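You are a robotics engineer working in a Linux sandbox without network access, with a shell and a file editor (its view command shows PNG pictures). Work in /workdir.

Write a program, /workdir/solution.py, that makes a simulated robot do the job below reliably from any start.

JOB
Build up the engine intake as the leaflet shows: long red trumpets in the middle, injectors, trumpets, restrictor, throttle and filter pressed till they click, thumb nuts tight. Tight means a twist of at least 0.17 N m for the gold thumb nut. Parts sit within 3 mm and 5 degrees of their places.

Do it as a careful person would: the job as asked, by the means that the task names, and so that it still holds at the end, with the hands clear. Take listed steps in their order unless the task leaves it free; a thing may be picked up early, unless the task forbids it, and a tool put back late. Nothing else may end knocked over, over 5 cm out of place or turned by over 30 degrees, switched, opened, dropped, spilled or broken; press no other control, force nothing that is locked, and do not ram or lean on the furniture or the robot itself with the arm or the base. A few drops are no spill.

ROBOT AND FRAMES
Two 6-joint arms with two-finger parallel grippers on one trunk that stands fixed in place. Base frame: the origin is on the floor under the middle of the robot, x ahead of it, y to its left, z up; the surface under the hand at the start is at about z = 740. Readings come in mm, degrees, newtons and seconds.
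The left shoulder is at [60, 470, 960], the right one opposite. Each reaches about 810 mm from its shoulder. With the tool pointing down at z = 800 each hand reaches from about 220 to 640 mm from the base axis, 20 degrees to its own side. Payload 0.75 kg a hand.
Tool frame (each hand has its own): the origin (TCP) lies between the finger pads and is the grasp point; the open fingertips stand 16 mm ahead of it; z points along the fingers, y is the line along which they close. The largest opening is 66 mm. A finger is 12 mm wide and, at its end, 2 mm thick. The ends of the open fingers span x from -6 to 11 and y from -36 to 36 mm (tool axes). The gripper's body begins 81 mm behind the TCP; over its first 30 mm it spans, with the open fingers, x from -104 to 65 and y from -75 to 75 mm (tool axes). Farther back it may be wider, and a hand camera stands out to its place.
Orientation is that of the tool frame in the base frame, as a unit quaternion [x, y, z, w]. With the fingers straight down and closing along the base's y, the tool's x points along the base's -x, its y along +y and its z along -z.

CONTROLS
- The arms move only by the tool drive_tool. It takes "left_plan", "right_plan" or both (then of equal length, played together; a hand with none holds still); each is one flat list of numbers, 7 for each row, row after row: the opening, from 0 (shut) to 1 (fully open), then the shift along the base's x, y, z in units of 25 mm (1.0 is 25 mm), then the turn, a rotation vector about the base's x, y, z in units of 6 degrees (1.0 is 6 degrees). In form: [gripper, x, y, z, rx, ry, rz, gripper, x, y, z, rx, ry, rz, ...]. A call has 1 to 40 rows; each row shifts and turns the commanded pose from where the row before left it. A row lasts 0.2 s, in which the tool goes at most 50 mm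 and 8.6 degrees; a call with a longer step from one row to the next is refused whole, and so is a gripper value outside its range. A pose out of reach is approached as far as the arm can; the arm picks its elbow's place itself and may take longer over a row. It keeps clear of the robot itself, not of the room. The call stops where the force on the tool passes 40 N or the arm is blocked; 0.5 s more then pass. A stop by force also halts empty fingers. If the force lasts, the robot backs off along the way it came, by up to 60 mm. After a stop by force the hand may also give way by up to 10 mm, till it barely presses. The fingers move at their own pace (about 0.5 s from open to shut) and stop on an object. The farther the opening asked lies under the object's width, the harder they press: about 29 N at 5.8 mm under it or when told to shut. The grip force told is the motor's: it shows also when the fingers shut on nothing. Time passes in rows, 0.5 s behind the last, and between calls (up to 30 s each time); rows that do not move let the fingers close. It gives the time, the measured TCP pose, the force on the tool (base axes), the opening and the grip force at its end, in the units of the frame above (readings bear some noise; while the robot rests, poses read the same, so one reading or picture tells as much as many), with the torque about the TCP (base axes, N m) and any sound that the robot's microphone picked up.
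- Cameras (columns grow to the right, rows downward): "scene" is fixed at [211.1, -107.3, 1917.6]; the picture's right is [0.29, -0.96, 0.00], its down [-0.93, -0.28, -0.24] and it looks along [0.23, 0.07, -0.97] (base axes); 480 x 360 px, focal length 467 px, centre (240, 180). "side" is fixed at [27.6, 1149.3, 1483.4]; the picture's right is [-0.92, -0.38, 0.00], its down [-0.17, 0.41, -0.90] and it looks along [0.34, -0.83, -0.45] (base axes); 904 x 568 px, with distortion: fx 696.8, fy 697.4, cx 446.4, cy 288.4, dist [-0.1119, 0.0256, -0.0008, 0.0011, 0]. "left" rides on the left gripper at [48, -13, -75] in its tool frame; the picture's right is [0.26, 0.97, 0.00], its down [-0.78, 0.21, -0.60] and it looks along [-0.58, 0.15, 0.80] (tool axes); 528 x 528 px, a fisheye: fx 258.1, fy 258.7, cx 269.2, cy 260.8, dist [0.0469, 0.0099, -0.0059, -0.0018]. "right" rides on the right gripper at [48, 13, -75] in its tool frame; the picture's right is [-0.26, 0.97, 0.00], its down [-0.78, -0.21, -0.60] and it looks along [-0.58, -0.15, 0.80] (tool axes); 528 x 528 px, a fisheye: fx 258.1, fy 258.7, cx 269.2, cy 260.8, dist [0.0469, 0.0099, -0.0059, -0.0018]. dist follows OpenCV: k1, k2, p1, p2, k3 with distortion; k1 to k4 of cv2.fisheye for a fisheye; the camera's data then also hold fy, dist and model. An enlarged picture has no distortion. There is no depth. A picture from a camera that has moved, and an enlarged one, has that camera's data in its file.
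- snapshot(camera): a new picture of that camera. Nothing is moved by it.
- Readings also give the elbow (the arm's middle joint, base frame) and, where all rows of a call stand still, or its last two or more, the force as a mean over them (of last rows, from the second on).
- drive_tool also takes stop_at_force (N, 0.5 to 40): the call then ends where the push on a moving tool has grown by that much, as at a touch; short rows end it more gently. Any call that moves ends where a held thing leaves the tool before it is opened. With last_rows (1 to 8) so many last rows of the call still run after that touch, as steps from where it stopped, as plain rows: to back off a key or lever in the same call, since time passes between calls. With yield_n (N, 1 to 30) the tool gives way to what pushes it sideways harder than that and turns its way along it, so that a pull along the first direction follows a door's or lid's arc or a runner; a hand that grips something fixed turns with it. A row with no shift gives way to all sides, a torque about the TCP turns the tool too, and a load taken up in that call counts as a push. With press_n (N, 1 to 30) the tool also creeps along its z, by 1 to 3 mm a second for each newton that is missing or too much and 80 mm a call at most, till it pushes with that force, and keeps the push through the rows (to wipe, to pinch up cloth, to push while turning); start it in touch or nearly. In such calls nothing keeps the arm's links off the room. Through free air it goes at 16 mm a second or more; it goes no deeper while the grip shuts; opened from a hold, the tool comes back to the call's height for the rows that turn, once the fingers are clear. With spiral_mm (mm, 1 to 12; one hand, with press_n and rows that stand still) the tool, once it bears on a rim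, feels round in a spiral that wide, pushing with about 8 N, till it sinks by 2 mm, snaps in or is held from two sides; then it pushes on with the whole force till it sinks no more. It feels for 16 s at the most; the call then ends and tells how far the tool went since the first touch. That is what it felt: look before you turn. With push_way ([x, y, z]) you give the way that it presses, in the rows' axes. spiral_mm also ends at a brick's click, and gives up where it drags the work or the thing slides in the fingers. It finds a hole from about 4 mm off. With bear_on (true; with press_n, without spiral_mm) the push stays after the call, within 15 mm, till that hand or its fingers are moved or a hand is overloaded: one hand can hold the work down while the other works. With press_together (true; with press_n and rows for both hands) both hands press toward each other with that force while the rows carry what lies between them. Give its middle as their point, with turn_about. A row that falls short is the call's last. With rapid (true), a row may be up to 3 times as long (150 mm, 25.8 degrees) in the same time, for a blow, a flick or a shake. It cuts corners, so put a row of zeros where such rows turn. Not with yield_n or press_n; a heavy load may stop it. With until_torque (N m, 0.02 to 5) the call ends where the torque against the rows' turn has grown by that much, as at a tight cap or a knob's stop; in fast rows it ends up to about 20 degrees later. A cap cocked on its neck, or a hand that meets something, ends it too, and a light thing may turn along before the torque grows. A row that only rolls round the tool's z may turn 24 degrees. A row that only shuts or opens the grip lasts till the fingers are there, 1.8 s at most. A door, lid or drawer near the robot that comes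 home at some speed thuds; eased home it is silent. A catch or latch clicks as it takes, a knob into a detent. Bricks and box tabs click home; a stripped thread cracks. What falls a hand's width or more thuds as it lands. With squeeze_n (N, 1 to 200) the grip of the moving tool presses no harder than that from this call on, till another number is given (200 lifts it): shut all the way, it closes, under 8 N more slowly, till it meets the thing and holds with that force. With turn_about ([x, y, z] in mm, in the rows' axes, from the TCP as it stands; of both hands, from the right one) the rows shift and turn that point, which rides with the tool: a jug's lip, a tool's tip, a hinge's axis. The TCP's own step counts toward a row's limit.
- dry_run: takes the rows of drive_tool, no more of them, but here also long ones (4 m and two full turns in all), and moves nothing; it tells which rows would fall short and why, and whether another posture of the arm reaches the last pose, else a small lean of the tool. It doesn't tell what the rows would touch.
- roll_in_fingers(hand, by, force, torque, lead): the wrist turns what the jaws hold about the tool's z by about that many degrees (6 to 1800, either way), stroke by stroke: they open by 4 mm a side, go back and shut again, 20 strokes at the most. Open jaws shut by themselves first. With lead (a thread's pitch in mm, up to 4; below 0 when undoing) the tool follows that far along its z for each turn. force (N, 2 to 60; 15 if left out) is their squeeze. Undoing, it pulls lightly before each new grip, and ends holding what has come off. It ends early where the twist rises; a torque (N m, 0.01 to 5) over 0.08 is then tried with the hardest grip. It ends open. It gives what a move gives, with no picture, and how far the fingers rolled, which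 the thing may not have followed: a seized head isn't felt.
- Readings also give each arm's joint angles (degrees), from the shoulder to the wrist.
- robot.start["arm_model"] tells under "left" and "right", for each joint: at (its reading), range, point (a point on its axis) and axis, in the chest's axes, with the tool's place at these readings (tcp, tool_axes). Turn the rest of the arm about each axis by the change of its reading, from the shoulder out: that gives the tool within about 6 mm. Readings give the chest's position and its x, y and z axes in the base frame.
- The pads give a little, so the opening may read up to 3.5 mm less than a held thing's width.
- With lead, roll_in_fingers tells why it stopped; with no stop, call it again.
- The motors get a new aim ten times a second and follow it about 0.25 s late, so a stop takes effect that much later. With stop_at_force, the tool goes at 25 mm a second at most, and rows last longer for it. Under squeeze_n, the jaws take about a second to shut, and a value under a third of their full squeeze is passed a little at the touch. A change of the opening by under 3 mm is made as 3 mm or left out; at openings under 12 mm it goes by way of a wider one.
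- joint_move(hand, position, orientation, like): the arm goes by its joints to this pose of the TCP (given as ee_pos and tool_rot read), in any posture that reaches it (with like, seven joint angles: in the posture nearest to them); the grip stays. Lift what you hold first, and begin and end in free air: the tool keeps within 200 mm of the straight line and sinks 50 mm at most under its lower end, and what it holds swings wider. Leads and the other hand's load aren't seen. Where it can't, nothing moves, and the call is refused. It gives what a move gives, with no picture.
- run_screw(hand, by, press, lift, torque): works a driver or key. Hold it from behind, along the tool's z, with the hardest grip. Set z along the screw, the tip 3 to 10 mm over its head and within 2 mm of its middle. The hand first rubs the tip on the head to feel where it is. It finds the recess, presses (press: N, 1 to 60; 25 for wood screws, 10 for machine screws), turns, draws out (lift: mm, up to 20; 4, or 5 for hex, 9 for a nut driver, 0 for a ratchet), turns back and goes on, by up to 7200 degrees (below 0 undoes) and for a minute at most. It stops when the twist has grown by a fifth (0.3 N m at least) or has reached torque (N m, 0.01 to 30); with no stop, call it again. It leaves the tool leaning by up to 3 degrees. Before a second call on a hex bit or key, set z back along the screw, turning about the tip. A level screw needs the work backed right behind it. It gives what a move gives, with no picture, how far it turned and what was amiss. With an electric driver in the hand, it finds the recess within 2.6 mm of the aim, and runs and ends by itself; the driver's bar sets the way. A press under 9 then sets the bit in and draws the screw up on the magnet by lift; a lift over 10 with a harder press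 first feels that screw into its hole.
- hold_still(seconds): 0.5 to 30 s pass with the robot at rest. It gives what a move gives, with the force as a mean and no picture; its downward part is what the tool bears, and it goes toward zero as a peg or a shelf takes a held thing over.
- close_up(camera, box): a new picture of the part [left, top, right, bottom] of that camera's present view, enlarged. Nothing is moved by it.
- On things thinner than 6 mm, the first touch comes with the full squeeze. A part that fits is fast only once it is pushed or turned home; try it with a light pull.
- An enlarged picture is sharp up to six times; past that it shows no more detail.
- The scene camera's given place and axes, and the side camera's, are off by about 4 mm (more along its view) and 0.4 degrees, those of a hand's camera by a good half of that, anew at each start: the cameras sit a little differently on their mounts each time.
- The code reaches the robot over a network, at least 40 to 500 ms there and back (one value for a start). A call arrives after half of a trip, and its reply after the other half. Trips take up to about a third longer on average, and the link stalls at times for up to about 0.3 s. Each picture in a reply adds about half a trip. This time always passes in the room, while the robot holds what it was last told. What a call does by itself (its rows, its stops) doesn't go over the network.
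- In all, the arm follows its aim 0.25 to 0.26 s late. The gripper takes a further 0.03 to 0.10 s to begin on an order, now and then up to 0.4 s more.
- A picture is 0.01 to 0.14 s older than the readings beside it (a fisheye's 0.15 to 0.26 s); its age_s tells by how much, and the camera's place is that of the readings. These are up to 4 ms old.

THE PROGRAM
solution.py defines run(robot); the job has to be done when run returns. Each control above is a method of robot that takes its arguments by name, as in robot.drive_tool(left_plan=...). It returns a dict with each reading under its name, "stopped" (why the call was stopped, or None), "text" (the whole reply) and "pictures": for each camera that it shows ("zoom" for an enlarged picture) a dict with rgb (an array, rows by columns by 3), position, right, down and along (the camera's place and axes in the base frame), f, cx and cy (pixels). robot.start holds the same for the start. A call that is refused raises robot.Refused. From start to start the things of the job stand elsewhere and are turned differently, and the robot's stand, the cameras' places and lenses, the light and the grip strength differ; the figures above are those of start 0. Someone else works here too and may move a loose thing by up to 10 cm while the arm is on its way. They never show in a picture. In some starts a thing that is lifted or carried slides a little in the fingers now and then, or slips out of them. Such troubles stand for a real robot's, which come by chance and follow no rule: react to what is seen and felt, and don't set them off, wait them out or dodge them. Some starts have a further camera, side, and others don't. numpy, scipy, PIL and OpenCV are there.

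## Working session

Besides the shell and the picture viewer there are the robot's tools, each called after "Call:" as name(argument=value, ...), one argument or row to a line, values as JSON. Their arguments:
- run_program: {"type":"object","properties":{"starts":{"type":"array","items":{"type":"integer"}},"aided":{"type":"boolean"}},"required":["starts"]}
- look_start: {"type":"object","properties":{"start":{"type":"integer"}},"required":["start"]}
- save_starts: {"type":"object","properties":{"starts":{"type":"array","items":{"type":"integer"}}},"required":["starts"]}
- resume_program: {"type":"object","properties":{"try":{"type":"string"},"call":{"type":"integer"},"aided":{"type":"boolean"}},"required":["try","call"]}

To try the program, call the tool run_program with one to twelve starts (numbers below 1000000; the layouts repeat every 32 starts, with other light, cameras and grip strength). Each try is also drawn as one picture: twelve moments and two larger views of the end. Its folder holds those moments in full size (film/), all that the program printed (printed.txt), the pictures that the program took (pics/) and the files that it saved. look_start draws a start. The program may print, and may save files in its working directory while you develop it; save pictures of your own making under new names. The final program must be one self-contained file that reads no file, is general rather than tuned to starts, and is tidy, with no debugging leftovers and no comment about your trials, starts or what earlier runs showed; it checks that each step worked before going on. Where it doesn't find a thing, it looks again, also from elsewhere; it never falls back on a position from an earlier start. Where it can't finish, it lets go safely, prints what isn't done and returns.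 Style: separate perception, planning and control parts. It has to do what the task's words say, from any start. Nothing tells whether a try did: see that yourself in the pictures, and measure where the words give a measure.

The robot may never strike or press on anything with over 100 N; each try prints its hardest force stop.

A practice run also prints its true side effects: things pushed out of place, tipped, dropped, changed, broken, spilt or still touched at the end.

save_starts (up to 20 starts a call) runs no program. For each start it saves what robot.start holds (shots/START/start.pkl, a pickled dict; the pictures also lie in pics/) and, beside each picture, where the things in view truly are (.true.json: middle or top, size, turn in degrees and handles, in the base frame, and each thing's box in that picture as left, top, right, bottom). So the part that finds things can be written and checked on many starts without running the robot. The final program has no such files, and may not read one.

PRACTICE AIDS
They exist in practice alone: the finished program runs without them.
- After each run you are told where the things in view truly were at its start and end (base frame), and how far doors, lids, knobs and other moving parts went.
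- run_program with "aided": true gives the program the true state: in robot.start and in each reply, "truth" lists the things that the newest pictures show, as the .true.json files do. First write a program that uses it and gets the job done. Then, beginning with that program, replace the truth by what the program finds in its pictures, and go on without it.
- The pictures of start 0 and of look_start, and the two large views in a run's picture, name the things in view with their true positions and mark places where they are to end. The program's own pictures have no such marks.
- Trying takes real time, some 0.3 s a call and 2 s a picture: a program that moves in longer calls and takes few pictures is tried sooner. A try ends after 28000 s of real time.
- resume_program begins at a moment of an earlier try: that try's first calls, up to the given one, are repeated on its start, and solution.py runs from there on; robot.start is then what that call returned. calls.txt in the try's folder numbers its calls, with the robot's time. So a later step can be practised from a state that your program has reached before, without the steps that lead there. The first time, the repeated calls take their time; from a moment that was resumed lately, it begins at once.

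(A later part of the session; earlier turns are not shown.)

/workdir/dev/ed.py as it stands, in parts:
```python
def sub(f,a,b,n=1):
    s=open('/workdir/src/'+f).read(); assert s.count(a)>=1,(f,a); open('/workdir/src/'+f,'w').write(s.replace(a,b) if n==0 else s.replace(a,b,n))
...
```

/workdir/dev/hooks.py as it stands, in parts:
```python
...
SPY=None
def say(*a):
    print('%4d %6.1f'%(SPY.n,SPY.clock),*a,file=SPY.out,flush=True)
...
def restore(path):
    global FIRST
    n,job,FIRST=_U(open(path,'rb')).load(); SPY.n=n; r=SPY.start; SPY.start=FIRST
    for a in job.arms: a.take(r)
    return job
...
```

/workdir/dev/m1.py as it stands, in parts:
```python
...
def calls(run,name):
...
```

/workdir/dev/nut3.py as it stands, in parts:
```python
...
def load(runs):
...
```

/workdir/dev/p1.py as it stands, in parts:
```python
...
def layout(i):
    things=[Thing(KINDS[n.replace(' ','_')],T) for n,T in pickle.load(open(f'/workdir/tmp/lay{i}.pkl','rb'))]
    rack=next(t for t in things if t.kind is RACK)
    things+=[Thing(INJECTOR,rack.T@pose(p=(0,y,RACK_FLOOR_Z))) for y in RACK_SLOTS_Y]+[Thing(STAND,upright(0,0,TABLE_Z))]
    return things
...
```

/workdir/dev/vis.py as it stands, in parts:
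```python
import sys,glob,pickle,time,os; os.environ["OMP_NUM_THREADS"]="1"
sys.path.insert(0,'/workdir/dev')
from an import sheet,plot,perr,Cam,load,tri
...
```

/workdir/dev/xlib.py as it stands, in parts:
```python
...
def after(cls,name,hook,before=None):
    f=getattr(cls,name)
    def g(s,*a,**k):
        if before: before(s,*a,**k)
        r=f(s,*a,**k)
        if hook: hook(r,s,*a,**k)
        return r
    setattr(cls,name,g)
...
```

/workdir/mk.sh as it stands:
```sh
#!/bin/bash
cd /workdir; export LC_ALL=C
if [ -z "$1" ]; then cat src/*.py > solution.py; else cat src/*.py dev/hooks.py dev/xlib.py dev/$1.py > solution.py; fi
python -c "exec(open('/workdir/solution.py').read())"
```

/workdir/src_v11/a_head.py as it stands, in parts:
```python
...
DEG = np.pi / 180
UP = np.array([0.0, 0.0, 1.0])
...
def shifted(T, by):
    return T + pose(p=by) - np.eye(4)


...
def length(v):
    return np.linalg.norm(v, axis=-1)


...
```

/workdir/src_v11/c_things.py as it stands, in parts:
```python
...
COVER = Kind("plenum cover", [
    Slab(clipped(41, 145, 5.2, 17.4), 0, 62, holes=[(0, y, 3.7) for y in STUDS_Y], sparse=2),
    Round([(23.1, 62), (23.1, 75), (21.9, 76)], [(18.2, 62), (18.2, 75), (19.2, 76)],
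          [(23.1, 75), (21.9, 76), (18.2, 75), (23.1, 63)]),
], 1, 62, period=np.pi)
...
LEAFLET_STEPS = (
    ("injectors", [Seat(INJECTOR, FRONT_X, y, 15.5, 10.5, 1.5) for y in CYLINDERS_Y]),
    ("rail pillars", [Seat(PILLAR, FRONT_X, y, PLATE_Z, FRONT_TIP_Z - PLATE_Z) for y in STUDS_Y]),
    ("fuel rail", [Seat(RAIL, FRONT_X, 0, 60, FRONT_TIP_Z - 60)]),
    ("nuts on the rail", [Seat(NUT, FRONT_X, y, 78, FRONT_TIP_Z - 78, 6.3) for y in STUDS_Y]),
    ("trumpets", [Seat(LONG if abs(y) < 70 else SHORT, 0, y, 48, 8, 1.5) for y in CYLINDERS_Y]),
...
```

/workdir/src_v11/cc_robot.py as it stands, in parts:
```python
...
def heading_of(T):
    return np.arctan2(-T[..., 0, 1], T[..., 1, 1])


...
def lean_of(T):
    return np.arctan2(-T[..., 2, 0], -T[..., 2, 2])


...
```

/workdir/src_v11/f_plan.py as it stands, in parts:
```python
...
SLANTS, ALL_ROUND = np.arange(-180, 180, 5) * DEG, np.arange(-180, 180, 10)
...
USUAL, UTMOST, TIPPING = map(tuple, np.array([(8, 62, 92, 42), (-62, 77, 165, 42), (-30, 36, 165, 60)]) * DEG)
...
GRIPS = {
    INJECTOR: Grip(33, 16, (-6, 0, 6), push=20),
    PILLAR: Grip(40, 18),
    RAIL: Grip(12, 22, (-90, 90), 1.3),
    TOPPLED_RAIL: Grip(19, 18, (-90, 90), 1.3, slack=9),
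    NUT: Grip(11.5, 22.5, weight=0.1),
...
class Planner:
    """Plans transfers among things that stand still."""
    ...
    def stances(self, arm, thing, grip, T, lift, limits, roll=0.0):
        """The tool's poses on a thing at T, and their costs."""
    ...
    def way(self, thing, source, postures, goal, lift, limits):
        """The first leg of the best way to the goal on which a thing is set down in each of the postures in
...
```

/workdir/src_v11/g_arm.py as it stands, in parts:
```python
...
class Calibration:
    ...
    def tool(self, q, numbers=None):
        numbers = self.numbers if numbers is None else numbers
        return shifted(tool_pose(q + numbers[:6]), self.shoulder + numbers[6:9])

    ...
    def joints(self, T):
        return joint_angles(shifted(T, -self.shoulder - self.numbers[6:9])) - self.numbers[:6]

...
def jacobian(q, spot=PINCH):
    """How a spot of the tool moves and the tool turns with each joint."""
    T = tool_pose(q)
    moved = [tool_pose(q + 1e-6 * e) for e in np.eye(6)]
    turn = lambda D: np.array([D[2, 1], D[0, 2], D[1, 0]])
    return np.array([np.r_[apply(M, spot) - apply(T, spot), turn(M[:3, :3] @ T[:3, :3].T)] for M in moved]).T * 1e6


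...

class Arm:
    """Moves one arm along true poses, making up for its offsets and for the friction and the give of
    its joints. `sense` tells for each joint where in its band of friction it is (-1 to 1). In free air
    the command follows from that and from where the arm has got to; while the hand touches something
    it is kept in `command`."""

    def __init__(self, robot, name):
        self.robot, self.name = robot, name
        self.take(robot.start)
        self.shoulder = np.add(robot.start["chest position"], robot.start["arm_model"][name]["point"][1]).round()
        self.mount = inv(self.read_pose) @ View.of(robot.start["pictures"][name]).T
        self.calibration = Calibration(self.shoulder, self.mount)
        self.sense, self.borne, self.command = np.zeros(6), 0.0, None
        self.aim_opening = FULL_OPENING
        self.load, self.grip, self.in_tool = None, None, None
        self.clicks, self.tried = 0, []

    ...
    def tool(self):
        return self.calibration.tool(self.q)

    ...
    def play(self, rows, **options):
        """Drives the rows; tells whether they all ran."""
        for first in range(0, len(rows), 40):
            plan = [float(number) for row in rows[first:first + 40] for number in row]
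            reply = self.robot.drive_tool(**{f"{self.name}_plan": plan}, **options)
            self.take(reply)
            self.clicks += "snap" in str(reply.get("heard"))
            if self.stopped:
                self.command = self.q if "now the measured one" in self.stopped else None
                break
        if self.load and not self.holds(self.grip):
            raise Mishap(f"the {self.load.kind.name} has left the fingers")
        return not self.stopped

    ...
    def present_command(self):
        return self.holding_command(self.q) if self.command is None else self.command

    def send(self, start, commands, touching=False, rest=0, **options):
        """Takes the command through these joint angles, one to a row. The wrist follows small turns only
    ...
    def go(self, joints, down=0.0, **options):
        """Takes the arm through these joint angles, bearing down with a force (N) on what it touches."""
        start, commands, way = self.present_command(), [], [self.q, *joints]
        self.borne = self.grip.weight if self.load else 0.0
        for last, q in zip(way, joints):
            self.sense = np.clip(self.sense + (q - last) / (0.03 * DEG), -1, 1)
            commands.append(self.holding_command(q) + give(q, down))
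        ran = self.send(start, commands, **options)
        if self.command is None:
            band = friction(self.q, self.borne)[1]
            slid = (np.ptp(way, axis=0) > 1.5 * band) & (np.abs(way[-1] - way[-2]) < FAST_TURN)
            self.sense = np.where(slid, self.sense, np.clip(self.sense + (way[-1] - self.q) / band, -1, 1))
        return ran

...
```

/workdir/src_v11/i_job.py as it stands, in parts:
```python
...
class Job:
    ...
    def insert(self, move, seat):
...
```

```bash
cd /workdir && python - <<'E'
import json,glob,os
for f in sorted(glob.glob('runs/050_start192/pics/1???_*.json'))[-7:]:
    d=json.load(open(f)); print(f,d.get('position'),d.get('along'))
E
cat > dev/p14.py <<'E'
from p1 import *
def upto(things,n):
    jig=things[0]
    for name,seats in LEAFLET_STEPS[:n]:
        for seat in seats:
            t=next(t for t in things if t.kind is seat.kind and t.seat is None); t.seat=seat; t.T=jig.T@seat.T
if __name__=='__main__':
  for i in map(int,sys.argv[1:]):
    things=layout(i); upto(things,5); jig=things[0]; seat=LEAFLET_STEPS[5][1][0]; cover=next(t for t in things if t.kind is COVER)
    print('layout',i,jig.T[:2,3].round(),'cover',cover.T[:2,3].round())
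    P=Planner(arms,things,table); g=GRIPS[COVER]
    for arm in arms:
        poses,costs=P.stances(arm,cover,g,jig.T@seat.T,seat.depth+12,USUAL)
        for k,s in enumerate(SLANTS):
            if np.isfinite(costs[k]).any():
                j=costs[k].argmin(); T=poses[k,j]
                print('  ',arm.name,'lean %.0f h %.0f cost %.1f'%(lean_of(T)/DEG,heading_of(T)/DEG,costs[k,j]),[(arm.calibration.joints(shifted(T,z*UP))[[2,4]]/DEG).round() for z in (0,86)])
    m=P.way(cover,cover.T,[],jig.T@seat.T,seat.depth+12,USUAL); r=P.way(cover,cover.T,[np.eye(4)],jig.T@seat.T,seat.depth+12,USUAL)
    print('   direct %.1f relay %.1f'%(m.cost,r.cost), r.arm and r.goal[:2,3])
E
cd dev && python p14.py 0 4 12 2
```

```text
runs/050_start192/pics/1130_zoom.json [492.2, -172.5, 936.6] [0.744, 0.4315, -0.5102]
runs/050_start192/pics/1133_left.json [513.1, 272.4, 875.6] [0.7992, 0.5981, -0.0608]
runs/050_start192/pics/1139_left.json [518.4, 277.0, 882.5] [0.7999, 0.5961, -0.0703]
runs/050_start192/pics/1141_left.json [494.9, 34.1, 979.5] [0.5857, -0.8083, -0.0601]
runs/050_start192/pics/1142_left.json [494.9, 34.1, 979.4] [0.5859, -0.8081, -0.06]
runs/050_start192/pics/1164_left.json [504.5, 25.4, 905.1] [0.5967, -0.8018, -0.033]
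runs/050_start192/pics/1215_left.json [515.1, 278.7, 849.3] [0.7969, 0.6025, -0.0435]
layout 0 [561. -35.] cover [600. 342.]
   left lean 45 h -50 cost 13.3 [array([52., 31.]), array([43., 44.])]
   left lean 50 h -50 cost 5.4 [array([59., 21.]), array([52., 33.])]
   left lean 55 h -30 cost 4.2 [array([61., 22.]), array([56., 31.])]
   left lean 60 h -20 cost 7.5 [array([59., 31.]), array([55., 36.])]
   right lean 30 h 40 cost 17.6 [array([52., 49.]), array([39., 64.])]
   right lean 35 h 40 cost 3.7 [array([61., 39.]), array([51., 52.])]
   right lean 40 h 40 cost 1.0 [array([67., 29.]), array([60., 42.])]
   right lean 45 h 20 cost 1.4 [array([69., 31.]), array([62., 42.])]
   right lean 50 h 70 cost 2.0 [array([69., 35.]), array([63., 43.])]
   right lean 55 h 10 cost 2.6 [array([71., 36.]), array([66., 41.])]
   right lean 60 h 10 cost 6.4 [array([74., 36.]), array([71., 39.])]
   direct 7.0 relay 10.7 [290. -90.]
layout 4 [557. -38.] cover [586. 286.]
   left lean 45 h -50 cost 13.3 [array([52., 31.]), array([43., 44.])]
   left lean 50 h -50 cost 5.4 [array([59., 21.]), array([52., 33.])]
   left lean 55 h -30 cost 4.2 [array([61., 22.]), array([56., 31.])]
   left lean 60 h -20 cost 7.7 [array([59., 31.]), array([55., 36.])]
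   right lean 30 h 40 cost 12.5 [array([55., 48.]), array([43., 62.])]
   right lean 35 h 40 cost 2.2 [array([63., 38.]), array([53., 51.])]
   right lean 40 h 30 cost 0.9 [array([68., 31.]), array([60., 43.])]
   right lean 45 h 70 cost 1.5 [array([66., 38.]), array([59., 48.])]
   right lean 50 h 10 cost 2.0 [array([69., 37.]), array([63., 45.])]
   right lean 55 h 10 cost 2.6 [array([73., 35.]), array([68., 41.])]
   right lean 60 h 10 cost 6.4 [array([76., 35.]), array([72., 39.])]
   direct 7.4 relay 8.9 [290.  90.]
layout 12 [601.  15.] cover [592. 346.]
   left lean 40 h -40 cost 31.0 [array([46., 40.]), array([33., 54.])]
   left lean 45 h -40 cost 9.3 [array([55., 29.]), array([46., 42.])]
   left lean 50 h -40 cost 4.4 [array([61., 20.]), array([55., 32.])]
   left lean 55 h -20 cost 3.8 [array([61., 26.]), array([55., 34.])]
   left lean 60 h -20 cost 6.9 [array([65., 24.]), array([61., 29.])]
   right lean 50 h 40 cost 13.3 [array([51., 25.]), array([43., 37.])]
   right lean 55 h 50 cost 8.0 [array([57., 18.]), array([51., 29.])]
   right lean 60 h 60 cost 9.5 [array([57., 23.]), array([53., 29.])]
   direct 6.9 relay 13.0 [530. 360.]
layout 2 [539.  16.] cover [565. 394.]
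   left lean 30 h -40 cost 14.4 [array([54., 48.]), array([41., 63.])]
   left lean 35 h -40 cost 2.8 [array([62., 38.]), array([52., 52.])]
   left lean 40 h -30 cost 1.0 [array([67., 32.]), array([59., 45.])]
   left lean 45 h -70 cost 1.4 [array([67., 36.]), array([60., 46.])]
   left lean 50 h -70 cost 2.0 [array([71., 33.]), array([65., 41.])]
   left lean 55 h -10 cost 2.7 [array([71., 38.]), array([66., 44.])]
   left lean 60 h -10 cost 6.4 [array([74., 38.]), array([70., 42.])]
   right lean 35 h 50 cost 19.9 [array([51., 44.]), array([38., 58.])]
   right lean 40 h 50 cost 5.0 [array([59., 34.]), array([50., 47.])]
   right lean 45 h 40 cost 1.9 [array([65., 25.]), array([58., 37.])]
   right lean 50 h 70 cost 2.3 [array([64., 32.]), array([57., 41.])]
   right lean 55 h 20 cost 2.7 [array([67., 31.]), array([62., 37.])]
   right lean 60 h 20 cost 6.5 [array([71., 30.]), array([67., 34.])]
   direct 2.2 relay 8.6 [530. 360.]
```

```bash
cd /workdir && cat dev/ed.py && cat > tmp/e.py <<'E'
import sys; sys.path.insert(0,'/workdir/dev')
from ed import *
sub('g_arm.py','''class Arm:
    """Moves one arm along true poses, making up for its offsets and for the friction and the give of
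    its joints. `sense` tells for each joint where in its band of friction it is (-1 to 1). In free air
    the command follows from that and from where the arm has got to; while the hand touches something
    it is kept in `command`."""
''','''def stairs(way, stiff_elbow):
    """Makes the shoulder and the elbow take turns where they turn against each other and the elbow is straighter
    than `stiff_elbow`. The one that lifts the hand goes first."""
    steps = way[:1]
    for a, b in zip(way, way[1:]):
        if min(a[2], b[2]) < stiff_elbow and (b - a)[1] * (b - a)[2] < -(0.02 * DEG) ** 2:
            count = int(abs(b - a)[1] / (2 * DEG)) + 1
            sinking = np.eye(6)[1 + (b - a)[1:3].argmax()] * (b - a) / count
            for q in np.linspace(a, b, count + 1)[1:]:
                steps += [q - sinking, q - sinking, q, q]
        else:
            steps.append(b)
    return steps


class Arm:
    """Moves one arm along true poses, making up for its offsets and for the friction and the give of
    its joints. `sense` tells for each joint where in its band of friction it is (-1 to 1). In free air
    the command follows from that and from where the arm has got to; while the hand touches something
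    it is kept in `command`. Near full stretch the friction of the shoulder and the elbow can add up
    to a force that stops the arm; from then on, below `stiff_elbow`, one rests while the other turns."""
''')
sub('g_arm.py','''        self.sense, self.borne, self.command = np.zeros(6), 0.0, None
''','''        self.sense, self.borne, self.command, self.stiff_elbow = np.zeros(6), 0.0, None, 0.0
''')
sub('g_arm.py','''            if self.stopped:
                self.command''','''            if "force" in self.stopped:
                self.stiff_elbow = np.clip(self.q[2] + 8 * DEG, self.stiff_elbow, 72 * DEG)
            if self.stopped:
                self.command''')
sub('g_arm.py','''        start, commands, way = self.present_command(), [], [self.q, *joints]
''','''        start, commands, way = self.present_command(), [], stairs([self.q, *joints], self.stiff_elbow)
''')
sub('g_arm.py','''        for last, q in zip(way, joints):
            self.sense = np.clip(self.sense + (q - last) / (0.03 * DEG), -1, 1)
''','''        for last, q in zip(way, way[1:]):
            self.sense = np.clip(self.sense + (q - last) / (0.03 * DEG), -1, 1)
            if q[2] < self.stiff_elbow and self.sense[1] * self.sense[2] < 0:
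                self.sense[1 + np.abs(q - last)[1:3].argmin()] = 0
''')
E
python tmp/e.py && grep -h -o '"stopped[^"]*\|row [0-9]* ([a-z]* hand): [^(;]*' runs/0[345]*/log.txt | sed 's/row [0-9]* ([a-z]* hand): //; s/[0-9]\+/N/g' | sort | uniq -c
cat > dev/x33.py <<'E'
def main(robot):
    job=restore('/workdir/runs/051_start192/cp_trumpets.pkl')
    for a in job.arms: a.stiff_elbow=0.0
    after(Arm,'go',lambda r,arm,*a,**k: say('   go',r,(arm.q/DEG).round(1)[:3],'sense',arm.sense[:3].round(1),'F',arm.force.round(),'stiff %.0f'%(arm.stiff_elbow/DEG)))
    steps(job,5,6)
E
./mk.sh x33; grep "CHECKPOINT" runs/051_start192/log.txt
```

```text
def sub(f,a,b,n=1):
    s=open('/workdir/src/'+f).read(); assert s.count(a)>=1,(f,a); open('/workdir/src/'+f,'w').write(s.replace(a,b) if n==0 else s.replace(a,b,n))
def block(f,start,end,new):
    s=open('/workdir/src/'+f).read(); i=s.index(start); j=s.index(end,i) if end else len(s); open('/workdir/src/'+f,'w').write(s[:i]+new+s[j:])
     92 the force on the tool passed its limit at N N 
     17 the held thing left the tool
  40   95.5 CHECKPOINT cal
 144  267.2 CHECKPOINT injectors
 201  365.9 CHECKPOINT rail_pillars
 226  413.2 CHECKPOINT fuel_rail
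 762 1298.9 CHECKPOINT nuts_on_the_rail
 955 1607.7 CHECKPOINT trumpets
1018 1701.5 CHECKPOINT plenum_cover
1583 2616.9 CHECKPOINT nuts_on_the_cover
1664 2789.8 CHECKPOINT restrictor
1705 2855.6 CHECKPOINT throttle
1746 2915.1 CHECKPOINT air_filter
```

Call:
resume_program(
  try="051_start192",
  call=955,
  aided=true,
)

```text
start 192: the program ran to its end; ended at 1772 s after 76 calls; force stops 29, the hardest at 48 N; side effects: intake cover is still touched; picture: runs/052_start192/film.png
truly, at the start (base frame, mm): rail pillar middle [574.0, 230.0, 763.0], turned -113.0 degrees; rail pillar middle [697.0, 183.0, 763.0], turned -118.0 degrees; fuel rail middle [296.0, -78.0, 749.0], turned -83.0 degrees; plenum cover middle [596.0, 344.0, 778.0], turned 1.0 degrees; fuel injector middle [383.0, 102.0, 773.0], turned -83.0 degrees; fuel injector middle [390.0, 48.0, 773.0], turned -83.0 degrees; fuel injector middle [396.0, -7.0, 773.0], turned -83.0 degrees; fuel injector middle [403.0, -61.0, 773.0], turned -83.0 degrees; gold thumb nut middle [328.0, 114.0, 746.0], turned -94.0 degrees; gold thumb nut middle [306.0, 165.0, 746.0], turned -103.0 degrees; short intake trumpet middle [344.0, -258.0, 758.0], turned -93.0 degrees; long intake trumpet middle [317.0, -342.0, 765.0], turned -124.0 degrees; long intake trumpet middle [492.0, -240.0, 765.0], turned -101.0 degrees; short intake trumpet middle [420.0, -395.0, 758.0], turned -108.0 degrees; gold thumb nut middle [524.0, 135.0, 746.0], turned -76.0 degrees; gold thumb nut middle [624.0, 174.0, 746.0], turned -63.0 degrees
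truly, at the end (base frame, mm): rail pillar middle [477.0, -105.0, 777.0], turned 164.0 degrees; rail pillar middle [477.0, 35.0, 777.0], turned 178.0 degrees; fuel rail middle [477.0, -34.0, 809.0], turned -90.0 degrees; plenum cover middle [639.0, -24.0, 917.0], turned -80.0 degrees; fuel injector middle [473.0, 70.0, 782.0], turned -90.0 degrees; fuel injector middle [473.0, 0.0, 782.0], turned -89.0 degrees; fuel injector middle [473.0, -140.0, 782.0], turned -89.0 degrees; fuel injector middle [473.0, -70.0, 782.0], turned -90.0 degrees; gold thumb nut middle [477.0, -105.0, 824.0], turned -114.0 degrees; gold thumb nut middle [306.0, 165.0, 746.0], turned -103.0 degrees; short intake trumpet middle [555.0, -140.0, 806.0], turned -64.0 degrees; long intake trumpet middle [555.0, -70.0, 813.0], turned -28.0 degrees; long intake trumpet middle [555.0, 0.0, 813.0], turned -124.0 degrees; short intake trumpet middle [555.0, 70.0, 806.0], turned -117.0 degrees; gold thumb nut middle [477.0, 35.0, 824.0], turned -99.0 degrees; gold thumb nut middle [624.0, 174.0, 746.0], turned -63.0 degrees
984 MISHAP the left arm was stopped on its way
991 MISHAP the left arm was stopped on its way
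997 MISHAP the left arm was stopped on its way
1004 MISHAP the left arm was stopped on its way
1011 MISHAP the left arm was stopped on its way
1017 MISHAP the left arm was stopped on its way
1024 MISHAP the left arm was stopped on its way
TROUBLE the left arm was stopped on its way
1031 MISHAP the left arm was stopped on its way
Traceback (most recent call last):
  File "solution.py", line 2315, in run
    try: main(SPY)
         ~~~~^^^^^
  File "solution.py", line 2394, in main
    steps(job,5,6)
    ~~~~~^^^^^^^^^
  File "solution.py", line 2385, in steps
    job.empty_hands(); print('done',len(job.done),'clock',SPY.clock)
    ~~~~~~~~~~~~~~~^^
  File "solution.py", line 2179, in empty_hands
    self.put_down(arm, *self.planner().put_away(arm))
    ~~~~~~~~~~~~~^^^^^^^^^^^^^^^^^^^^^^^^^^^^^^^^^^^^
  File "solution.py", line 1960, in put_down
    self.travel(arm, shifted(self.carrying_pose(arm, goal, planned), (depth + 16) * UP))
    ~~~~~~~~~~~^^^^^^^^^^^^^^^^^^^^^^^^^^^^^^^^^^^^^^^^^^^^^^^^^^^^^^^^^^^^^^^^^^^^^^^^^
  File "solution.py", line 1876, in travel
    raise Mishap(f"the {arm.name} arm was stopped on its way")
<run_path>.Mishap: the left arm was stopped on its way

real 129s
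```

```bash
cd /workdir && grep -v "  fit " runs/052_start192/log.txt | sed 's/the force on the tool passed its limit at/F>/; s/(the readings are from after the stop)//' | cut -c1-190 | sed -n 1,75p
```

```text
 955    0.0 ===== plenum cover [ 0.   0.  55.9]
 955    0.0 PLAN 7.1 left lean 50 pick 32 place -60 l50 r-0 h74 final [597. 340.] [558. -39. 796.]
 956 1613.1    go True [-53.3 -25.  109.7] sense [-1. -1. -1.] F [ 3. -3.  2.] stiff 0
 957 1617.1    go True [-28.7  33.3  95.6] sense [-0.4  1.  -1. ] F [-10.   5.   2.] stiff 0
 959 1619.3    go True [-28.2  37.8  95.9] sense [ 1.   1.  -0.1] F [-6.  3.  3.] stiff 0
 960 1620.5    go True [-28.2  37.9  95.9] sense [1.  0.9 0. ] F [-4.  1.  3.] stiff 0
 962 1623.8    go True [-28.2  32.5  95. ] sense [ 0.8 -1.  -0.1] F [  2.  -1. -12.] stiff 0
 963 1623.8 load [ 0.9 -1.4 -0.5] tilt 0.4 open 45.5 T [598.0, 342.0] z[785.0, 862.0] yaw 1.0 tilt 0
 964 1629.3    go True [-42.2  47.   47.1] sense [-1.  1. -1.] F [-7.  6. -3.] stiff 0
 965 1629.3 load [ 0.6 -1.2  0.1] tilt 0.7 open 45.5 T [556.0, -40.0] z[886.0, 964.0] yaw -91.0 tilt 0
 967 1631.5   !  {} row 4 (left hand): F> 40 N ; CMD=MEAS []
 967 1631.5    go False [-42.2  47.1  50.5] sense [-1. -1.  1.] F [-12.  12.  -4.] stiff 59
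 968 1633.0   !  {} row 5 (left hand): F> 40 N ; CMD=MEAS []
 968 1633.0    go False [-42.4  46.9  50.2] sense [-1.  0.  1.] F [-14.  11.  -5.] stiff 59
 969 1634.5   !  {} row 5 (left hand): F> 40 N ; CMD=MEAS []
 969 1634.5    go False [-42.6  46.9  49.3] sense [-1.  0.  1.] F [-13.  11.  -5.] stiff 59
 970 1636.2   !  {} row 5 (left hand): F> 40 N ; CMD=MEAS []
 970 1636.2    go False [-42.8  46.8  48.3] sense [-1.  0.  1.] F [-16.  14.  -5.] stiff 59
 971 1637.7   !  {} row 5 (left hand): F> 40 N ; CMD=MEAS []
 971 1637.7    go False [-42.3  46.9  47.8] sense [1. 0. 1.] F [-14.  12.  -6.] stiff 59
 972 1639.3   !  {} row 5 (left hand): F> 40 N ; CMD=MEAS []
 972 1639.3    go False [-42.2  46.8  47.6] sense [1. 0. 1.] F [-16.  13.  -6.] stiff 59
 973 1640.9   !  {} row 5 (left hand): F> 40 N ; CMD=MEAS []
 973 1640.9    go False [-42.1  46.6  47.4] sense [1. 0. 1.] F [-16.  13.  -6.] stiff 59
 974 1642.4   !  {} row 5 (left hand): F> 40 N ; CMD=MEAS []
 974 1642.4    go False [-42.1  46.6  48.2] sense [1. 0. 1.] F [-12.  11.  -6.] stiff 59
 974 1642.4 UNSETTLED [-42.  47.  48. -24.  34.  34.]
 974 1642.4 hover off [ 14.  -12.1 100.8  -2.3   3.4   0.4] F [-12.  11.  -6.] open 45.5
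 975 1645.6    go True [-42.   48.2  47.1] sense [1. 1. 1.] F [-19.  15.  -4.] stiff 59
 976 1647.6 push 4 off [ 13.  -10.8  87.   -1.1   2.3   0.2] F [-13.  11.  -4.] open 45.5
 976 1647.6 AIM False off [ 13.  -10.8  87.   -1.1   2.3   0.2] F [-13.  11.  -4.] open 45.5
 978 1650.9    go True [-42.   48.3  45.7] sense [0.1 1.  1. ] F [-8.  6. -4.] stiff 59
 979 1652.2   !  {} row 4 (left hand): F> 40 N ; CMD=MEAS []
 979 1652.2    go False [-42.3  48.2  46.5] sense [-1.  0.  1.] F [-15.  13.  -6.] stiff 59
 980 1653.8    go True [-42.5  47.9  39.6] sense [ 0.3 -1.   1. ] F [ 12. -11.  -6.] stiff 59
 981 1655.2   !  {} row 4 (left hand): F> 40 N ; CMD=MEAS []
 981 1655.2    go False [-42.4  47.8  40.5] sense [1. 1. 1.] F [-7.  6. -2.] stiff 59
 982 1657.8    go True [-42.3  48.2  33.4] sense [0.6 1.  0. ] F [-8.  8. -3.] stiff 59
 983 1659.4   !  {} row 5 (left hand): F> 40 N ; CMD=MEAS []
 983 1659.4    go False [-42.3  48.   33.3] sense [-1.  1.  1.] F [-21.  16.  -9.] stiff 59
 984 1662.2    go True [-42.5  52.8  20. ] sense [0.2 1.  0. ] F [-6.  5. -9.] stiff 59
 984 1662.2 MISHAP the left arm was stopped on its way
 985 1669.7   !  {} row 16 (left hand): F> 40 N ; CMD=MEAS []
 985 1669.7    go False [-42.4  48.   29.6] sense [1. 1. 1.] F [-19.  16.  -9.] stiff 59
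 986 1673.2   !  {} row 13 (left hand): F> 40 N ; CMD=MEAS []
 986 1673.2    go False [-42.4  52.3  19.6] sense [1. 1. 0.] F [ 6. -6.  0.] stiff 59
 988 1675.4   !  {} row 3 (left hand): F> 40 N ; CMD=MEAS []
 988 1675.4    go False [-42.   49.1  21.6] sense [1. 1. 1.] F [-14.  12.  -7.] stiff 59
 989 1678.1    go True [-42.1  49.8  15.1] sense [ 1. -1.  0.] F [ 7. -5. -7.] stiff 59
 990 1679.8   !  {} row 5 (left hand): F> 40 N ; CMD=MEAS []
 990 1679.8    go False [-42.   50.   21.7] sense [1. 1. 1.] F [-13.  11. -10.] stiff 59
 991 1682.4    go True [-41.8  50.5  17.5] sense [ 0.2 -1.   0. ] F [ 10. -10.  -8.] stiff 59
 991 1682.4 MISHAP the left arm was stopped on its way
 992 1687.2   !  {} row 5 (left hand): F> 40 N ; CMD=MEAS []
 992 1687.2    go False [-41.8  51.2  22.6] sense [1. 1. 1.] F [-12.  10.  -9.] stiff 59
 993 1689.0    go True [-41.7  53.7  13.6] sense [ 0.4 -1.   0. ] F [  7.  -5. -10.] stiff 59
 994 1691.3   !  {} row 9 (left hand): F> 40 N ; CMD=MEAS []
 994 1691.3    go False [-41.7  52.6  22.1] sense [1. 1. 1.] F [-13.  12.  -8.] stiff 59
 995 1693.1    go True [-41.6  53.9  15.3] sense [ 0.3 -1.   0. ] F [-1. -1. -3.] stiff 59
 996 1695.1   !  {} row 7 (left hand): F> 40 N ; CMD=MEAS []
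 996 1695.1    go False [-41.5  53.4  22.5] sense [1. 1. 1.] F [-0.  0. -1.] stiff 59
 997 1698.6    go True [-41.4  55.2  15.6] sense [ 0.1 -1.   0. ] F [ 5. -3. -8.] stiff 59
 997 1698.6 MISHAP the left arm was stopped on its way
 998 1703.3   !  {} row 7 (left hand): F> 40 N ; CMD=MEAS []
 998 1703.3    go False [-41.4  53.4  22.7] sense [1. 1. 1.] F [-12.  10.  -7.] stiff 59
 999 1707.1    go True [-41.3  55.1  15.6] sense [ 0.5 -1.   0. ] F [ 12.  -8. -16.] stiff 59
1001 1709.4   !  {} row 5 (left hand): the arm was blocked; CMD=MEAS []
1001 1709.4    go False [-40.8  55.9  16.2] sense [1. 1. 1.] F [-8.  6. -4.] stiff 59
1002 1710.4    go True [-40.7  56.5  15.2] sense [ 0.1 -0.8  0. ] F [ 14.  -9. -17.] stiff 59
1003 1711.7   !  {} row 3 (left hand): the arm was blocked; CMD=MEAS []
1003 1711.7    go False [-40.6  56.7  16.5] sense [1. 1. 1.] F [-7.  6. -2.] stiff 59
1004 1713.9    go True [-40.6  58.2  14.3] sense [ 1. -1.  0.] F [ 23. -18. -20.] stiff 59
1004 1713.9 MISHAP the left arm was stopped on its way
1005 1717.9   !  {} row 3 (left hand): F> 40 N ; CMD=MEAS []
1005 1717.9    go False [-40.6  57.1  18.9] sense [1. 1. 1.] F [ 9. -8. -2.] stiff 59
```

```bash
cd /workdir/dev && cat > p15.py <<'E'
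from m1 import *
run,name,a,b=sys.argv[1:5]
for d in calls(run,name):
    if int(a)<=d['n']<=int(b):
        J=jacobian(d['q'],np.zeros(3)); tau=-(J[:3].T@d['F']/1000+J[3:].T@d['M'])
        print(d['n'],'%2d'%d['rows'],'q',(d['q']/DEG)[1:3].round(1),'dq',((d['q']-d['q0'])/DEG)[1:3].round(2),'dc',((d['path'][-1]-d['c0'])/DEG)[1:3].round(2),'c-q',((d['c']-d['q'])/DEG)[1:3].round(2),'tau',tau.round(2)[:3],'|F| %.0f'%length(d['F']),'S' if d['stopped'] else '')
E
sed -n 1,12p vis.py; python p15.py 051_start192 left 955 1018; echo; python p15.py 051_start64 left 880 911
```

```text
import sys,glob,pickle,time,os; os.environ["OMP_NUM_THREADS"]="1"
sys.path.insert(0,'/workdir/dev')
from an import sheet,plot,perr,Cam,load,tri
import kin
for f in sorted(glob.glob('/workdir/src/*.py')): exec(compile(open(f).read(),f,'exec'))
np.set_printoptions(precision=2,suppress=True,linewidth=200)
def draw(view,fitter,fit,im=None,s=2,col=(255,0,255)):
    if im is None: im=cv2.resize(view.rgb,None,fx=s,fy=s,interpolation=cv2.INTER_CUBIC)
    if not hasattr(fitter,'points') or len(fitter.points)<1: return im
    uv,n,_=fitter.image(fit.twist); gap,st=fitter.offsets(uv,n,0.8)
    for p,g,w in zip(uv,gap,st):
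        cv2.circle(im,tuple(np.round(((p+0.5)*s-0.5)*16).astype(int)),14,(0,255,0) if abs(g)<0.8 and w>0.4 else col,-1,cv2.LINE_AA,4)
957 17 q [32.9 95.9] dq [ 55.99 -12.24] dc [ 55.95 -11.95] c-q [-0.25  0.25] tau [-1.94  0.91 -2.32] |F| 12 
959  5 q [37.9 95.6] dq [ 5.01 -0.26] dc [ 4.9  -0.22] c-q [-0.36  0.29] tau [-0.01  1.34 -0.9 ] |F| 8 
960  3 q [38.4 95.4] dq [ 0.54 -0.23] dc [ 0.55 -0.02] c-q [-0.35  0.51] tau [-1.23  0.66 -2.29] |F| 11 
961  1 q [38.4 95.4] dq [-0.    0.01] dc [0. 0.] c-q [-0.35  0.5 ] tau [-0.41  1.01 -1.78] |F| 10 
962  6 q [33.3 94. ] dq [-5.08 -1.37] dc [-7.67 -0.91] c-q [-2.93  0.96] tau [ 0.08 -5.61 -2.44] |F| 12 
964 21 q [46.7 48.1] dq [ 13.33 -45.95] dc [ 13.93 -44.62] c-q [-2.34  2.29] tau [ 0.86 -2.17 -3.81] |F| 15 
967  5 q [46.6 52.4] dq [-0.04  4.33] dc [-3.68  5.86] c-q [0. 0.] tau [ 1.26 -3.16 -5.16] |F| 20 S
968  4 q [46.6 52.5] dq [-0.02  0.04] dc [-4.64  0.78] c-q [0. 0.] tau [ 0.37 -0.35  1.  ] |F| 8 S
969  3 q [46.5 53. ] dq [-0.1   0.56] dc [-4.58  0.74] c-q [0. 0.] tau [-0.5   0.31  1.19] |F| 6 S
970  4 q [46.4 52.4] dq [-0.1  -0.64] dc [-4.39 -0.18] c-q [-4.29  0.46] tau [ -1.6  -10.5   -2.59] |F| 28 
971  3 q [46.4 52.2] dq [ 0.01 -0.19] dc [-1.25  0.85] c-q [0. 0.] tau [ 0.25 -2.84 -3.27] |F| 10 S
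972  4 q [46.4 52.7] dq [-0.05  0.55] dc [-4.38  0.93] c-q [0. 0.] tau [ 0.61 -1.57 -2.53] |F| 10 S
973  4 q [46.3 52.8] dq [-0.07  0.09] dc [-4.39  0.48] c-q [0. 0.] tau [-0.11 -0.73 -0.66] |F| 2 S
974  4 q [46.2 53.2] dq [-0.07  0.34] dc [-4.32  0.41] c-q [0. 0.] tau [ 0.57 -2.21 -2.58] |F| 8 S
975  3 q [46.1 53.3] dq [-0.1   0.14] dc [-3.33 -0.18] c-q [-3.23 -0.32] tau [-0.72 -8.86 -2.99] |F| 20 
976  9 q [46.2 53.7] dq [0.05 0.36] dc [0.14 4.55] c-q [0. 0.] tau [-0.48 -0.9  -0.83] |F| 2 S
977  6 q [46.4 53.8] dq [0.21 0.17] dc [0.27 0.52] c-q [0.06 0.35] tau [ 0.38 -0.39 -0.66] |F| 2 
979  6 q [46.4 53.7] dq [-0.02 -0.13] dc [-1.47 -0.72] c-q [-1.39 -0.24] tau [-0.63 -3.85 -0.31] |F| 14 
980  4 q [46.3 48.9] dq [-0.1 -4.8] dc [-2.63 -3.57] c-q [-3.92  0.99] tau [-2.04 -6.79  0.87] |F| 34 
981  3 q [46.1 50.1] dq [-0.13  1.19] dc [-0.99  2.98] c-q [0. 0.] tau [ 1.23 -3.29 -5.26] |F| 20 S
984  3 q [46.1 51.5] dq [-0.01  1.43] dc [-4.27  3.34] c-q [0. 0.] tau [ 0.72 -2.77 -5.12] |F| 21 S
985  3 q [46.1 52.9] dq [-0.02  1.35] dc [-4.25  1.85] c-q [0. 0.] tau [ 0.96 -3.87 -5.63] |F| 20 S
986  3 q [46.  52.4] dq [-0.06 -0.49] dc [-4.23  0.57] c-q [-4.17  1.06] tau [ -1.48 -10.07  -1.5 ] |F| 33 
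987  3 q [46.1 53.3] dq [0.02 0.89] dc [-1.04  1.16] c-q [0. 0.] tau [ 0.98 -2.27 -2.84] |F| 9 S
988  4 q [46.  51.9] dq [-0.09 -1.34] dc [-4.07 -0.18] c-q [-3.98  1.16] tau [-2.08 -7.83  1.12] |F| 39 
989  3 q [46.  53.4] dq [0.01 1.48] dc [-0.93  1.52] c-q [-4.92  1.19] tau [-0.96 -1.08  1.54] |F| 13 
990  3 q [45.9 53.7] dq [-0.04  0.26] dc [-0.9 -0.1] c-q [-5.79  0.83] tau [-1.13 -4.44  0.51] |F| 20 
991  3 q [45.8 54. ] dq [-0.14  0.29] dc [-0.89 -0.25] c-q [-6.53  0.29] tau [-1.28 -6.46  1.08] |F| 32 
992  3 q [45.7 54. ] dq [-0.1   0.04] dc [-0.12 -0.04] c-q [-6.55  0.21] tau [-1.57 -5.99  1.98] |F| 35 
993  9 q [45.6 54.3] dq [-0.09  0.26] dc [-0.22  5.55] c-q [0. 0.] tau [ 0.41 -1.76 -2.42] |F| 9 S
994  6 q [45.8 54.4] dq [0.18 0.08] dc [0.26 0.52] c-q [0.09 0.44] tau [-0.67  0.7   0.89] |F| 3 
996  6 q [45.7 54.1] dq [-0.05 -0.24] dc [-1.49 -0.81] c-q [-1.36 -0.13] tau [ 1.09 -5.49 -4.4 ] |F| 10 
997  4 q [45.6 50. ] dq [-0.18 -4.14] dc [-2.55 -3.46] c-q [-3.72  0.55] tau [-0.57 -9.52 -3.17] |F| 22 
998  3 q [45.6 50.4] dq [0.04 0.46] dc [-0.45  2.15] c-q [0. 0.] tau [ 0.48 -1.   -1.44] |F| 4 S
1001  4 q [45.2 52.2] dq [-0.37  1.75] dc [-3.39  2.33] c-q [-3.02  0.58] tau [-1.89 -5.1   2.9 ] |F| 38 
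1002  3 q [45.2 52.9] dq [-0.01  0.68] dc [0.05 0.85] c-q [-2.95  0.75] tau [-1.34 -4.99  2.99] |F| 38 
1003  6 q [45.3 53.3] dq [0.11 0.42] dc [ 3.33 -0.21] c-q [0.27 0.12] tau [ 0.13  0.1  -0.11] |F| 1 
1004  6 q [45.4 54.4] dq [0.03 1.08] dc [0.07 0.89] c-q [ 0.31 -0.07] tau [ 0.47  0.17 -0.27] |F| 2 
1005  9 q [46.2 55.2] dq [0.85 0.79] dc [1.1 0.4] c-q [ 0.57 -0.46] tau [-0.29  0.12 -0.1 ] |F| 1 
1006  9 q [47.2 56.1] dq [0.97 0.94] dc [0.9  0.72] c-q [ 0.49 -0.68] tau [ 0.5  -1.22 -1.52] |F| 5 
1007  9 q [48.  57.3] dq [0.83 1.19] dc [1.04 0.87] c-q [ 0.71 -1.  ] tau [ 0.66 -1.69 -3.61] |F| 15 
1008  9 q [48.9 58.3] dq [0.86 1.01] dc [0.9  1.12] c-q [ 0.74 -0.89] tau [-0.15 -0.53 -1.36] |F| 6 
1009  8 q [49.4 59.4] dq [0.51 1.09] dc [0.71 0.96] c-q [ 0.94 -1.02] tau [-0.13  1.12  1.19] |F| 4 
1010  6 q [49.4 60.6] dq [0.05 1.18] dc [-0.2   1.09] c-q [ 0.69 -1.11] tau [ 1.45 -1.   -3.07] |F| 14 
1011  5 q [49.7 58.9] dq [ 0.3  -1.62] dc [ 0.41 -2.16] c-q [ 0.8  -1.64] tau [ 0.   -0.11 -2.58] |F| 14 
1012  6 q [49.8 60.1] dq [0.07 1.14] dc [-0.11  2.41] c-q [ 0.63 -0.37] tau [-1.36  1.24  4.76] |F| 23 
1014  6 q [49.6 60.6] dq [-0.19  0.48] dc [-1.68  0.38] c-q [-0.87 -0.47] tau [-0.86 -5.57 -0.41] |F| 19 
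1015  1 q [49.3 60.9] dq [-0.35  0.38] dc [0. 0.] c-q [-0.52 -0.85] tau [-0.54 -2.15  2.39] |F| 22 
1016  6 q [45.3 58.6] dq [-3.96 -2.33] dc [-4.62 -1.42] c-q [-1.18  0.07] tau [-0.52 -2.76  0.5 ] |F| 13 

882 17 q [33.1 95.7] dq [ 56.06 -11.7 ] dc [53.85 -9.32] c-q [-1.08  0.91] tau [-0.91  0.79 -1.87] |F| 10 
884  5 q [37.5 96. ] dq [4.43 0.28] dc [4.51 0.91] c-q [-1.01  1.54] tau [0.5  1.99 1.7 ] |F| 4 
885  3 q [37.9 96. ] dq [0.32 0.08] dc [ 0.4 -0. ] c-q [-0.93  1.46] tau [0.74 1.66 1.44] |F| 4 
886  1 q [37.9 96. ] dq [ 0.07 -0.04] dc [0. 0.] c-q [-1.    1.49] tau [-0.27  1.34  0.06] |F| 4 
887  6 q [32.2 95.6] dq [-5.75 -0.43] dc [-7.85 -1.3 ] c-q [-3.1   0.62] tau [-0.07 -5.55 -2.91] |F| 11 
889 21 q [44.9 51.7] dq [ 12.69 -43.89] dc [ 13.35 -42.55] c-q [-2.44  1.96] tau [ 1.33 -2.66 -5.45] |F| 23 
892  4 q [44.5 54.2] dq [-0.38  2.54] dc [-2.61  3.13] c-q [-4.67  2.56] tau [-1.04 -3.59  2.32] |F| 28 
893  3 q [44.3 54.7] dq [-0.19  0.49] dc [-0.  0.] c-q [-4.48  2.07] tau [-0.83 -5.92 -2.04] |F| 13 
894  3 q [44.2 54.7] dq [-0.07  0.01] dc [-0.01  0.01] c-q [-4.42  2.07] tau [-0.51 -4.24  1.15] |F| 24 
895  3 q [44.2 54.7] dq [-0.01 -0.05] dc [ 0. -0.] c-q [-4.41  2.12] tau [-1.17 -4.37  0.42] |F| 19 
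896  3 q [44.1 54.7] dq [-0.08  0.03] dc [0. 0.] c-q [-4.33  2.08] tau [-0.22 -4.69 -0.7 ] |F| 15 
897  3 q [44.2 54.8] dq [0.03 0.05] dc [2.13 0.  ] c-q [-2.23  2.03] tau [-0.38  0.01 -0.68] |F| 4 
898  3 q [44.3 54.7] dq [ 0.1  -0.05] dc [ 0.09 -0.  ] c-q [-2.24  2.08] tau [ 0.32 -0.34 -0.62] |F| 2 
899  3 q [44.3 54.9] dq [-0.01  0.19] dc [-0.  0.] c-q [-2.24  1.9 ] tau [ 0.56 -1.78 -3.79] |F| 16 
900  5 q [44.9 54.8] dq [ 0.64 -0.08] dc [0.74 0.  ] c-q [-2.14  1.98] tau [ 0.66  0.06 -0.92] |F| 5 
901  9 q [46.6 55.2] dq [1.68 0.4 ] dc [ 1.75 -0.06] c-q [-2.07  1.52] tau [ 0.58 -0.86 -2.09] |F| 9 
902  9 q [48.1 55.4] dq [1.56 0.17] dc [1.7  0.39] c-q [-1.92  1.74] tau [0.   0.85 0.44] |F| 1 
903  9 q [49.9 55.7] dq [1.73 0.29] dc [1.53 0.17] c-q [-2.12  1.63] tau [ 0.94 -2.12 -4.14] |F| 17 
904  9 q [49.8 60.4] dq [-0.01  4.76] dc [0.09 5.21] c-q [-2.02  2.08] tau [-0.25  3.23  4.62] |F| 16 
905  6 q [49.8 60.7] dq [-0.05  0.31] dc [1.02 0.87] c-q [-0.95  2.63] tau [-0.52  6.24  5.17] |F| 12 
907  6 q [49.7 61. ] dq [-0.12  0.31] dc [-1.79 -0.5 ] c-q [-2.62  1.82] tau [-0.28 -0.73  1.62] |F| 12 
908  1 q [49.6 61.2] dq [-0.06  0.16] dc [0. 0.] c-q [-2.55  1.67] tau [-0.39 -0.38  1.17] |F| 8 
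909  6 q [46.4 59.7] dq [-3.24 -1.48] dc [-4.28 -1.86] c-q [-3.59  1.28] tau [-0.43 -4.74 -2.14] |F| 9 
```

```bash
cd /workdir && cat > dev/x34.py <<'E'
def main(robot):
    job=restore('/workdir/runs/051_start192/cp_trumpets.pkl'); SPY.n=966; arm=job.arms[0]
    arm.stiff_elbow=0.0; arm.aim_opening=0; arm.borne=3.3; arm.sense=np.array([-1,1,-1,0,0,0.]); arm.command=arm.present_command()
    def show(tag):
        J=jacobian(arm.q,np.zeros(3)); tau=-(J[:3].T@arm.force/1000+J[3:].T@arm.moment)
        say(tag,'q',(arm.q/DEG)[1:3].round(2),'c-q',((arm.command-arm.q)/DEG)[1:3].round(2) if arm.command is not None else None,'tau',tau[1:3].round(1),'F',arm.force.round(),'z %.0f'%arm.tool[2,3])
    def step(d2,d3,rows=2):
        c=arm.present_command(); d=np.array([0,d2,d3,0,-d2-d3,0])*DEG
        ok=arm.send(c,[c+d*k/rows for k in range(1,rows+1)],touching=True,rest=4); show('step %s %s'%(d2,d3)); return ok
    show('start'); step(0,-1)
    for k in range(8):
        if not step(-1,0): break
    step(3,0); step(0,2); step(0,2); step(0,-2.5)
    for k in range(6):
        if not step(-1,0): break
E
./mk.sh x34
```

```text
(no output)
```

Call:
resume_program(
  try="051_start192",
  call=966,
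  aided=true,
)

```text
start 192: the program ran to its end; ended at 1672 s after 19 calls; force stops 0; side effects: intake cover is still touched; picture: runs/053_start192/film.png
truly, at the start (base frame, mm): rail pillar middle [574.0, 230.0, 763.0], turned -113.0 degrees; rail pillar middle [697.0, 183.0, 763.0], turned -118.0 degrees; fuel rail middle [296.0, -78.0, 749.0], turned -83.0 degrees; plenum cover middle [596.0, 344.0, 778.0], turned 1.0 degrees; fuel injector middle [383.0, 102.0, 773.0], turned -83.0 degrees; fuel injector middle [390.0, 48.0, 773.0], turned -83.0 degrees; fuel injector middle [396.0, -7.0, 773.0], turned -83.0 degrees; fuel injector middle [403.0, -61.0, 773.0], turned -83.0 degrees; gold thumb nut middle [328.0, 114.0, 746.0], turned -94.0 degrees; gold thumb nut middle [306.0, 165.0, 746.0], turned -103.0 degrees; short intake trumpet middle [344.0, -258.0, 758.0], turned -93.0 degrees; long intake trumpet middle [317.0, -342.0, 765.0], turned -124.0 degrees; long intake trumpet middle [492.0, -240.0, 765.0], turned -101.0 degrees; short intake trumpet middle [420.0, -395.0, 758.0], turned -108.0 degrees; gold thumb nut middle [524.0, 135.0, 746.0], turned -76.0 degrees; gold thumb nut middle [624.0, 174.0, 746.0], turned -63.0 degrees
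truly, at the end (base frame, mm): rail pillar middle [477.0, -105.0, 777.0], turned 164.0 degrees; rail pillar middle [477.0, 35.0, 777.0], turned 178.0 degrees; fuel rail middle [477.0, -34.0, 809.0], turned -90.0 degrees; plenum cover middle [523.0, -26.0, 1013.0], turned -96.0 degrees; fuel injector middle [473.0, 70.0, 782.0], turned -90.0 degrees; fuel injector middle [473.0, 0.0, 782.0], turned -89.0 degrees; fuel injector middle [473.0, -140.0, 782.0], turned -89.0 degrees; fuel injector middle [473.0, -70.0, 782.0], turned -90.0 degrees; gold thumb nut middle [477.0, -105.0, 824.0], turned -114.0 degrees; gold thumb nut middle [306.0, 165.0, 746.0], turned -103.0 degrees; short intake trumpet middle [555.0, -140.0, 806.0], turned -64.0 degrees; long intake trumpet middle [555.0, -70.0, 813.0], turned -28.0 degrees; long intake trumpet middle [555.0, 0.0, 813.0], turned -124.0 degrees; short intake trumpet middle [555.0, 70.0, 806.0], turned -117.0 degrees; gold thumb nut middle [477.0, 35.0, 824.0], turned -99.0 degrees; gold thumb nut middle [624.0, 174.0, 746.0], turned -63.0 degrees
real 22s
```

```bash
cd /workdir; cat runs/053_start192/log.txt | cut -c1-200
```

```text
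 966    0.0 start q [46.62 48.14] c-q [-0.73 -1.27] tau [-2.  -3.6] F [-11.  10.  -3.] z 971
 967 1632.3 step 0 -1 q [46.64 46.99] c-q [-0.75 -1.12] tau [-0.9 -0.5] F [ 1. -0. -1.] z 978
 968 1634.5 step -1 0 q [46.68 47.17] c-q [-1.79 -1.3 ] tau [-3.8 -1.1] F [ 6. -6. -6.] z 974
 969 1636.7 step -1 0 q [46.49 47.23] c-q [-2.59 -1.36] tau [-5.9 -2.3] F [ 6. -5. -8.] z 974
 970 1638.9 step -1 0 q [45.88 47.14] c-q [-2.99 -1.26] tau [-5.5 -2. ] F [ 7. -6. -8.] z 979
 971 1641.2 step -1 0 q [44.74 46.72] c-q [-2.85 -0.85] tau [-4.8 -0.6] F [ 11. -10.  -6.] z 993
 972 1643.4 step -1 0 q [43.52 47.03] c-q [-2.63 -1.16] tau [-3.3  1.9] F [ 19. -16.  -3.] z 1004
 973 1645.6 step -1 0 q [42.43 47.38] c-q [-2.54 -1.51] tau [-3.4  2.3] F [ 21. -19.  -2.] z 1013
 974 1648.0 step -1 0 q [41.45 47.23] c-q [-2.55 -1.36] tau [-5.2 -1.4] F [ 9. -8. -7.] z 1023
 975 1650.2 step -1 0 q [40.7  46.82] c-q [-2.81 -0.95] tau [-5.7 -1.7] F [ 9. -8. -7.] z 1032
 976 1652.4 step 3 0 q [41.26 47.21] c-q [-0.37 -1.34] tau [0.5 0.5] F [ 2. -0.  1.] z 1031
 977 1654.6 step 0 2 q [41.53 48.76] c-q [-0.64 -0.89] tau [-0.3 -0.9] F [-3.  3. -1.] z 1019
 978 1656.8 step 0 2 q [41.62 50.97] c-q [-0.73 -1.1 ] tau [-1.6 -2.6] F [-7.  7. -3.] z 1005
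 979 1659.0 step 0 -2.5 q [41.65 48.49] c-q [-0.76 -1.12] tau [-1.5 -2.8] F [-9.  8. -3.] z 1018
 980 1661.2 step -1 0 q [41.52 48.79] c-q [-1.63 -1.42] tau [-3.7 -1.7] F [ 3. -3. -5.] z 1016
 981 1663.5 step -1 0 q [41.45 48.6 ] c-q [-2.56 -1.23] tau [-5.2 -2. ] F [ 5. -6. -7.] z 1016
 982 1665.8 step -1 0 q [40.48 48.5 ] c-q [-2.59 -1.13] tau [-4.9 -1. ] F [ 8. -9. -6.] z 1026
 983 1667.9 step -1 0 q [39.57 48.67] c-q [-2.68 -1.3 ] tau [-5.6 -1.1] F [ 12. -10.  -6.] z 1033
 984 1670.1 step -1 0 q [38.76 48.35] c-q [-2.87 -0.98] tau [-5.7 -1.3] F [11. -9. -7.] z 1042
 985 1672.3 step -1 0 q [37.31 48.52] c-q [-2.42 -1.15] tau [-4.3  0.6] F [ 15. -13.  -4.] z 1056
```

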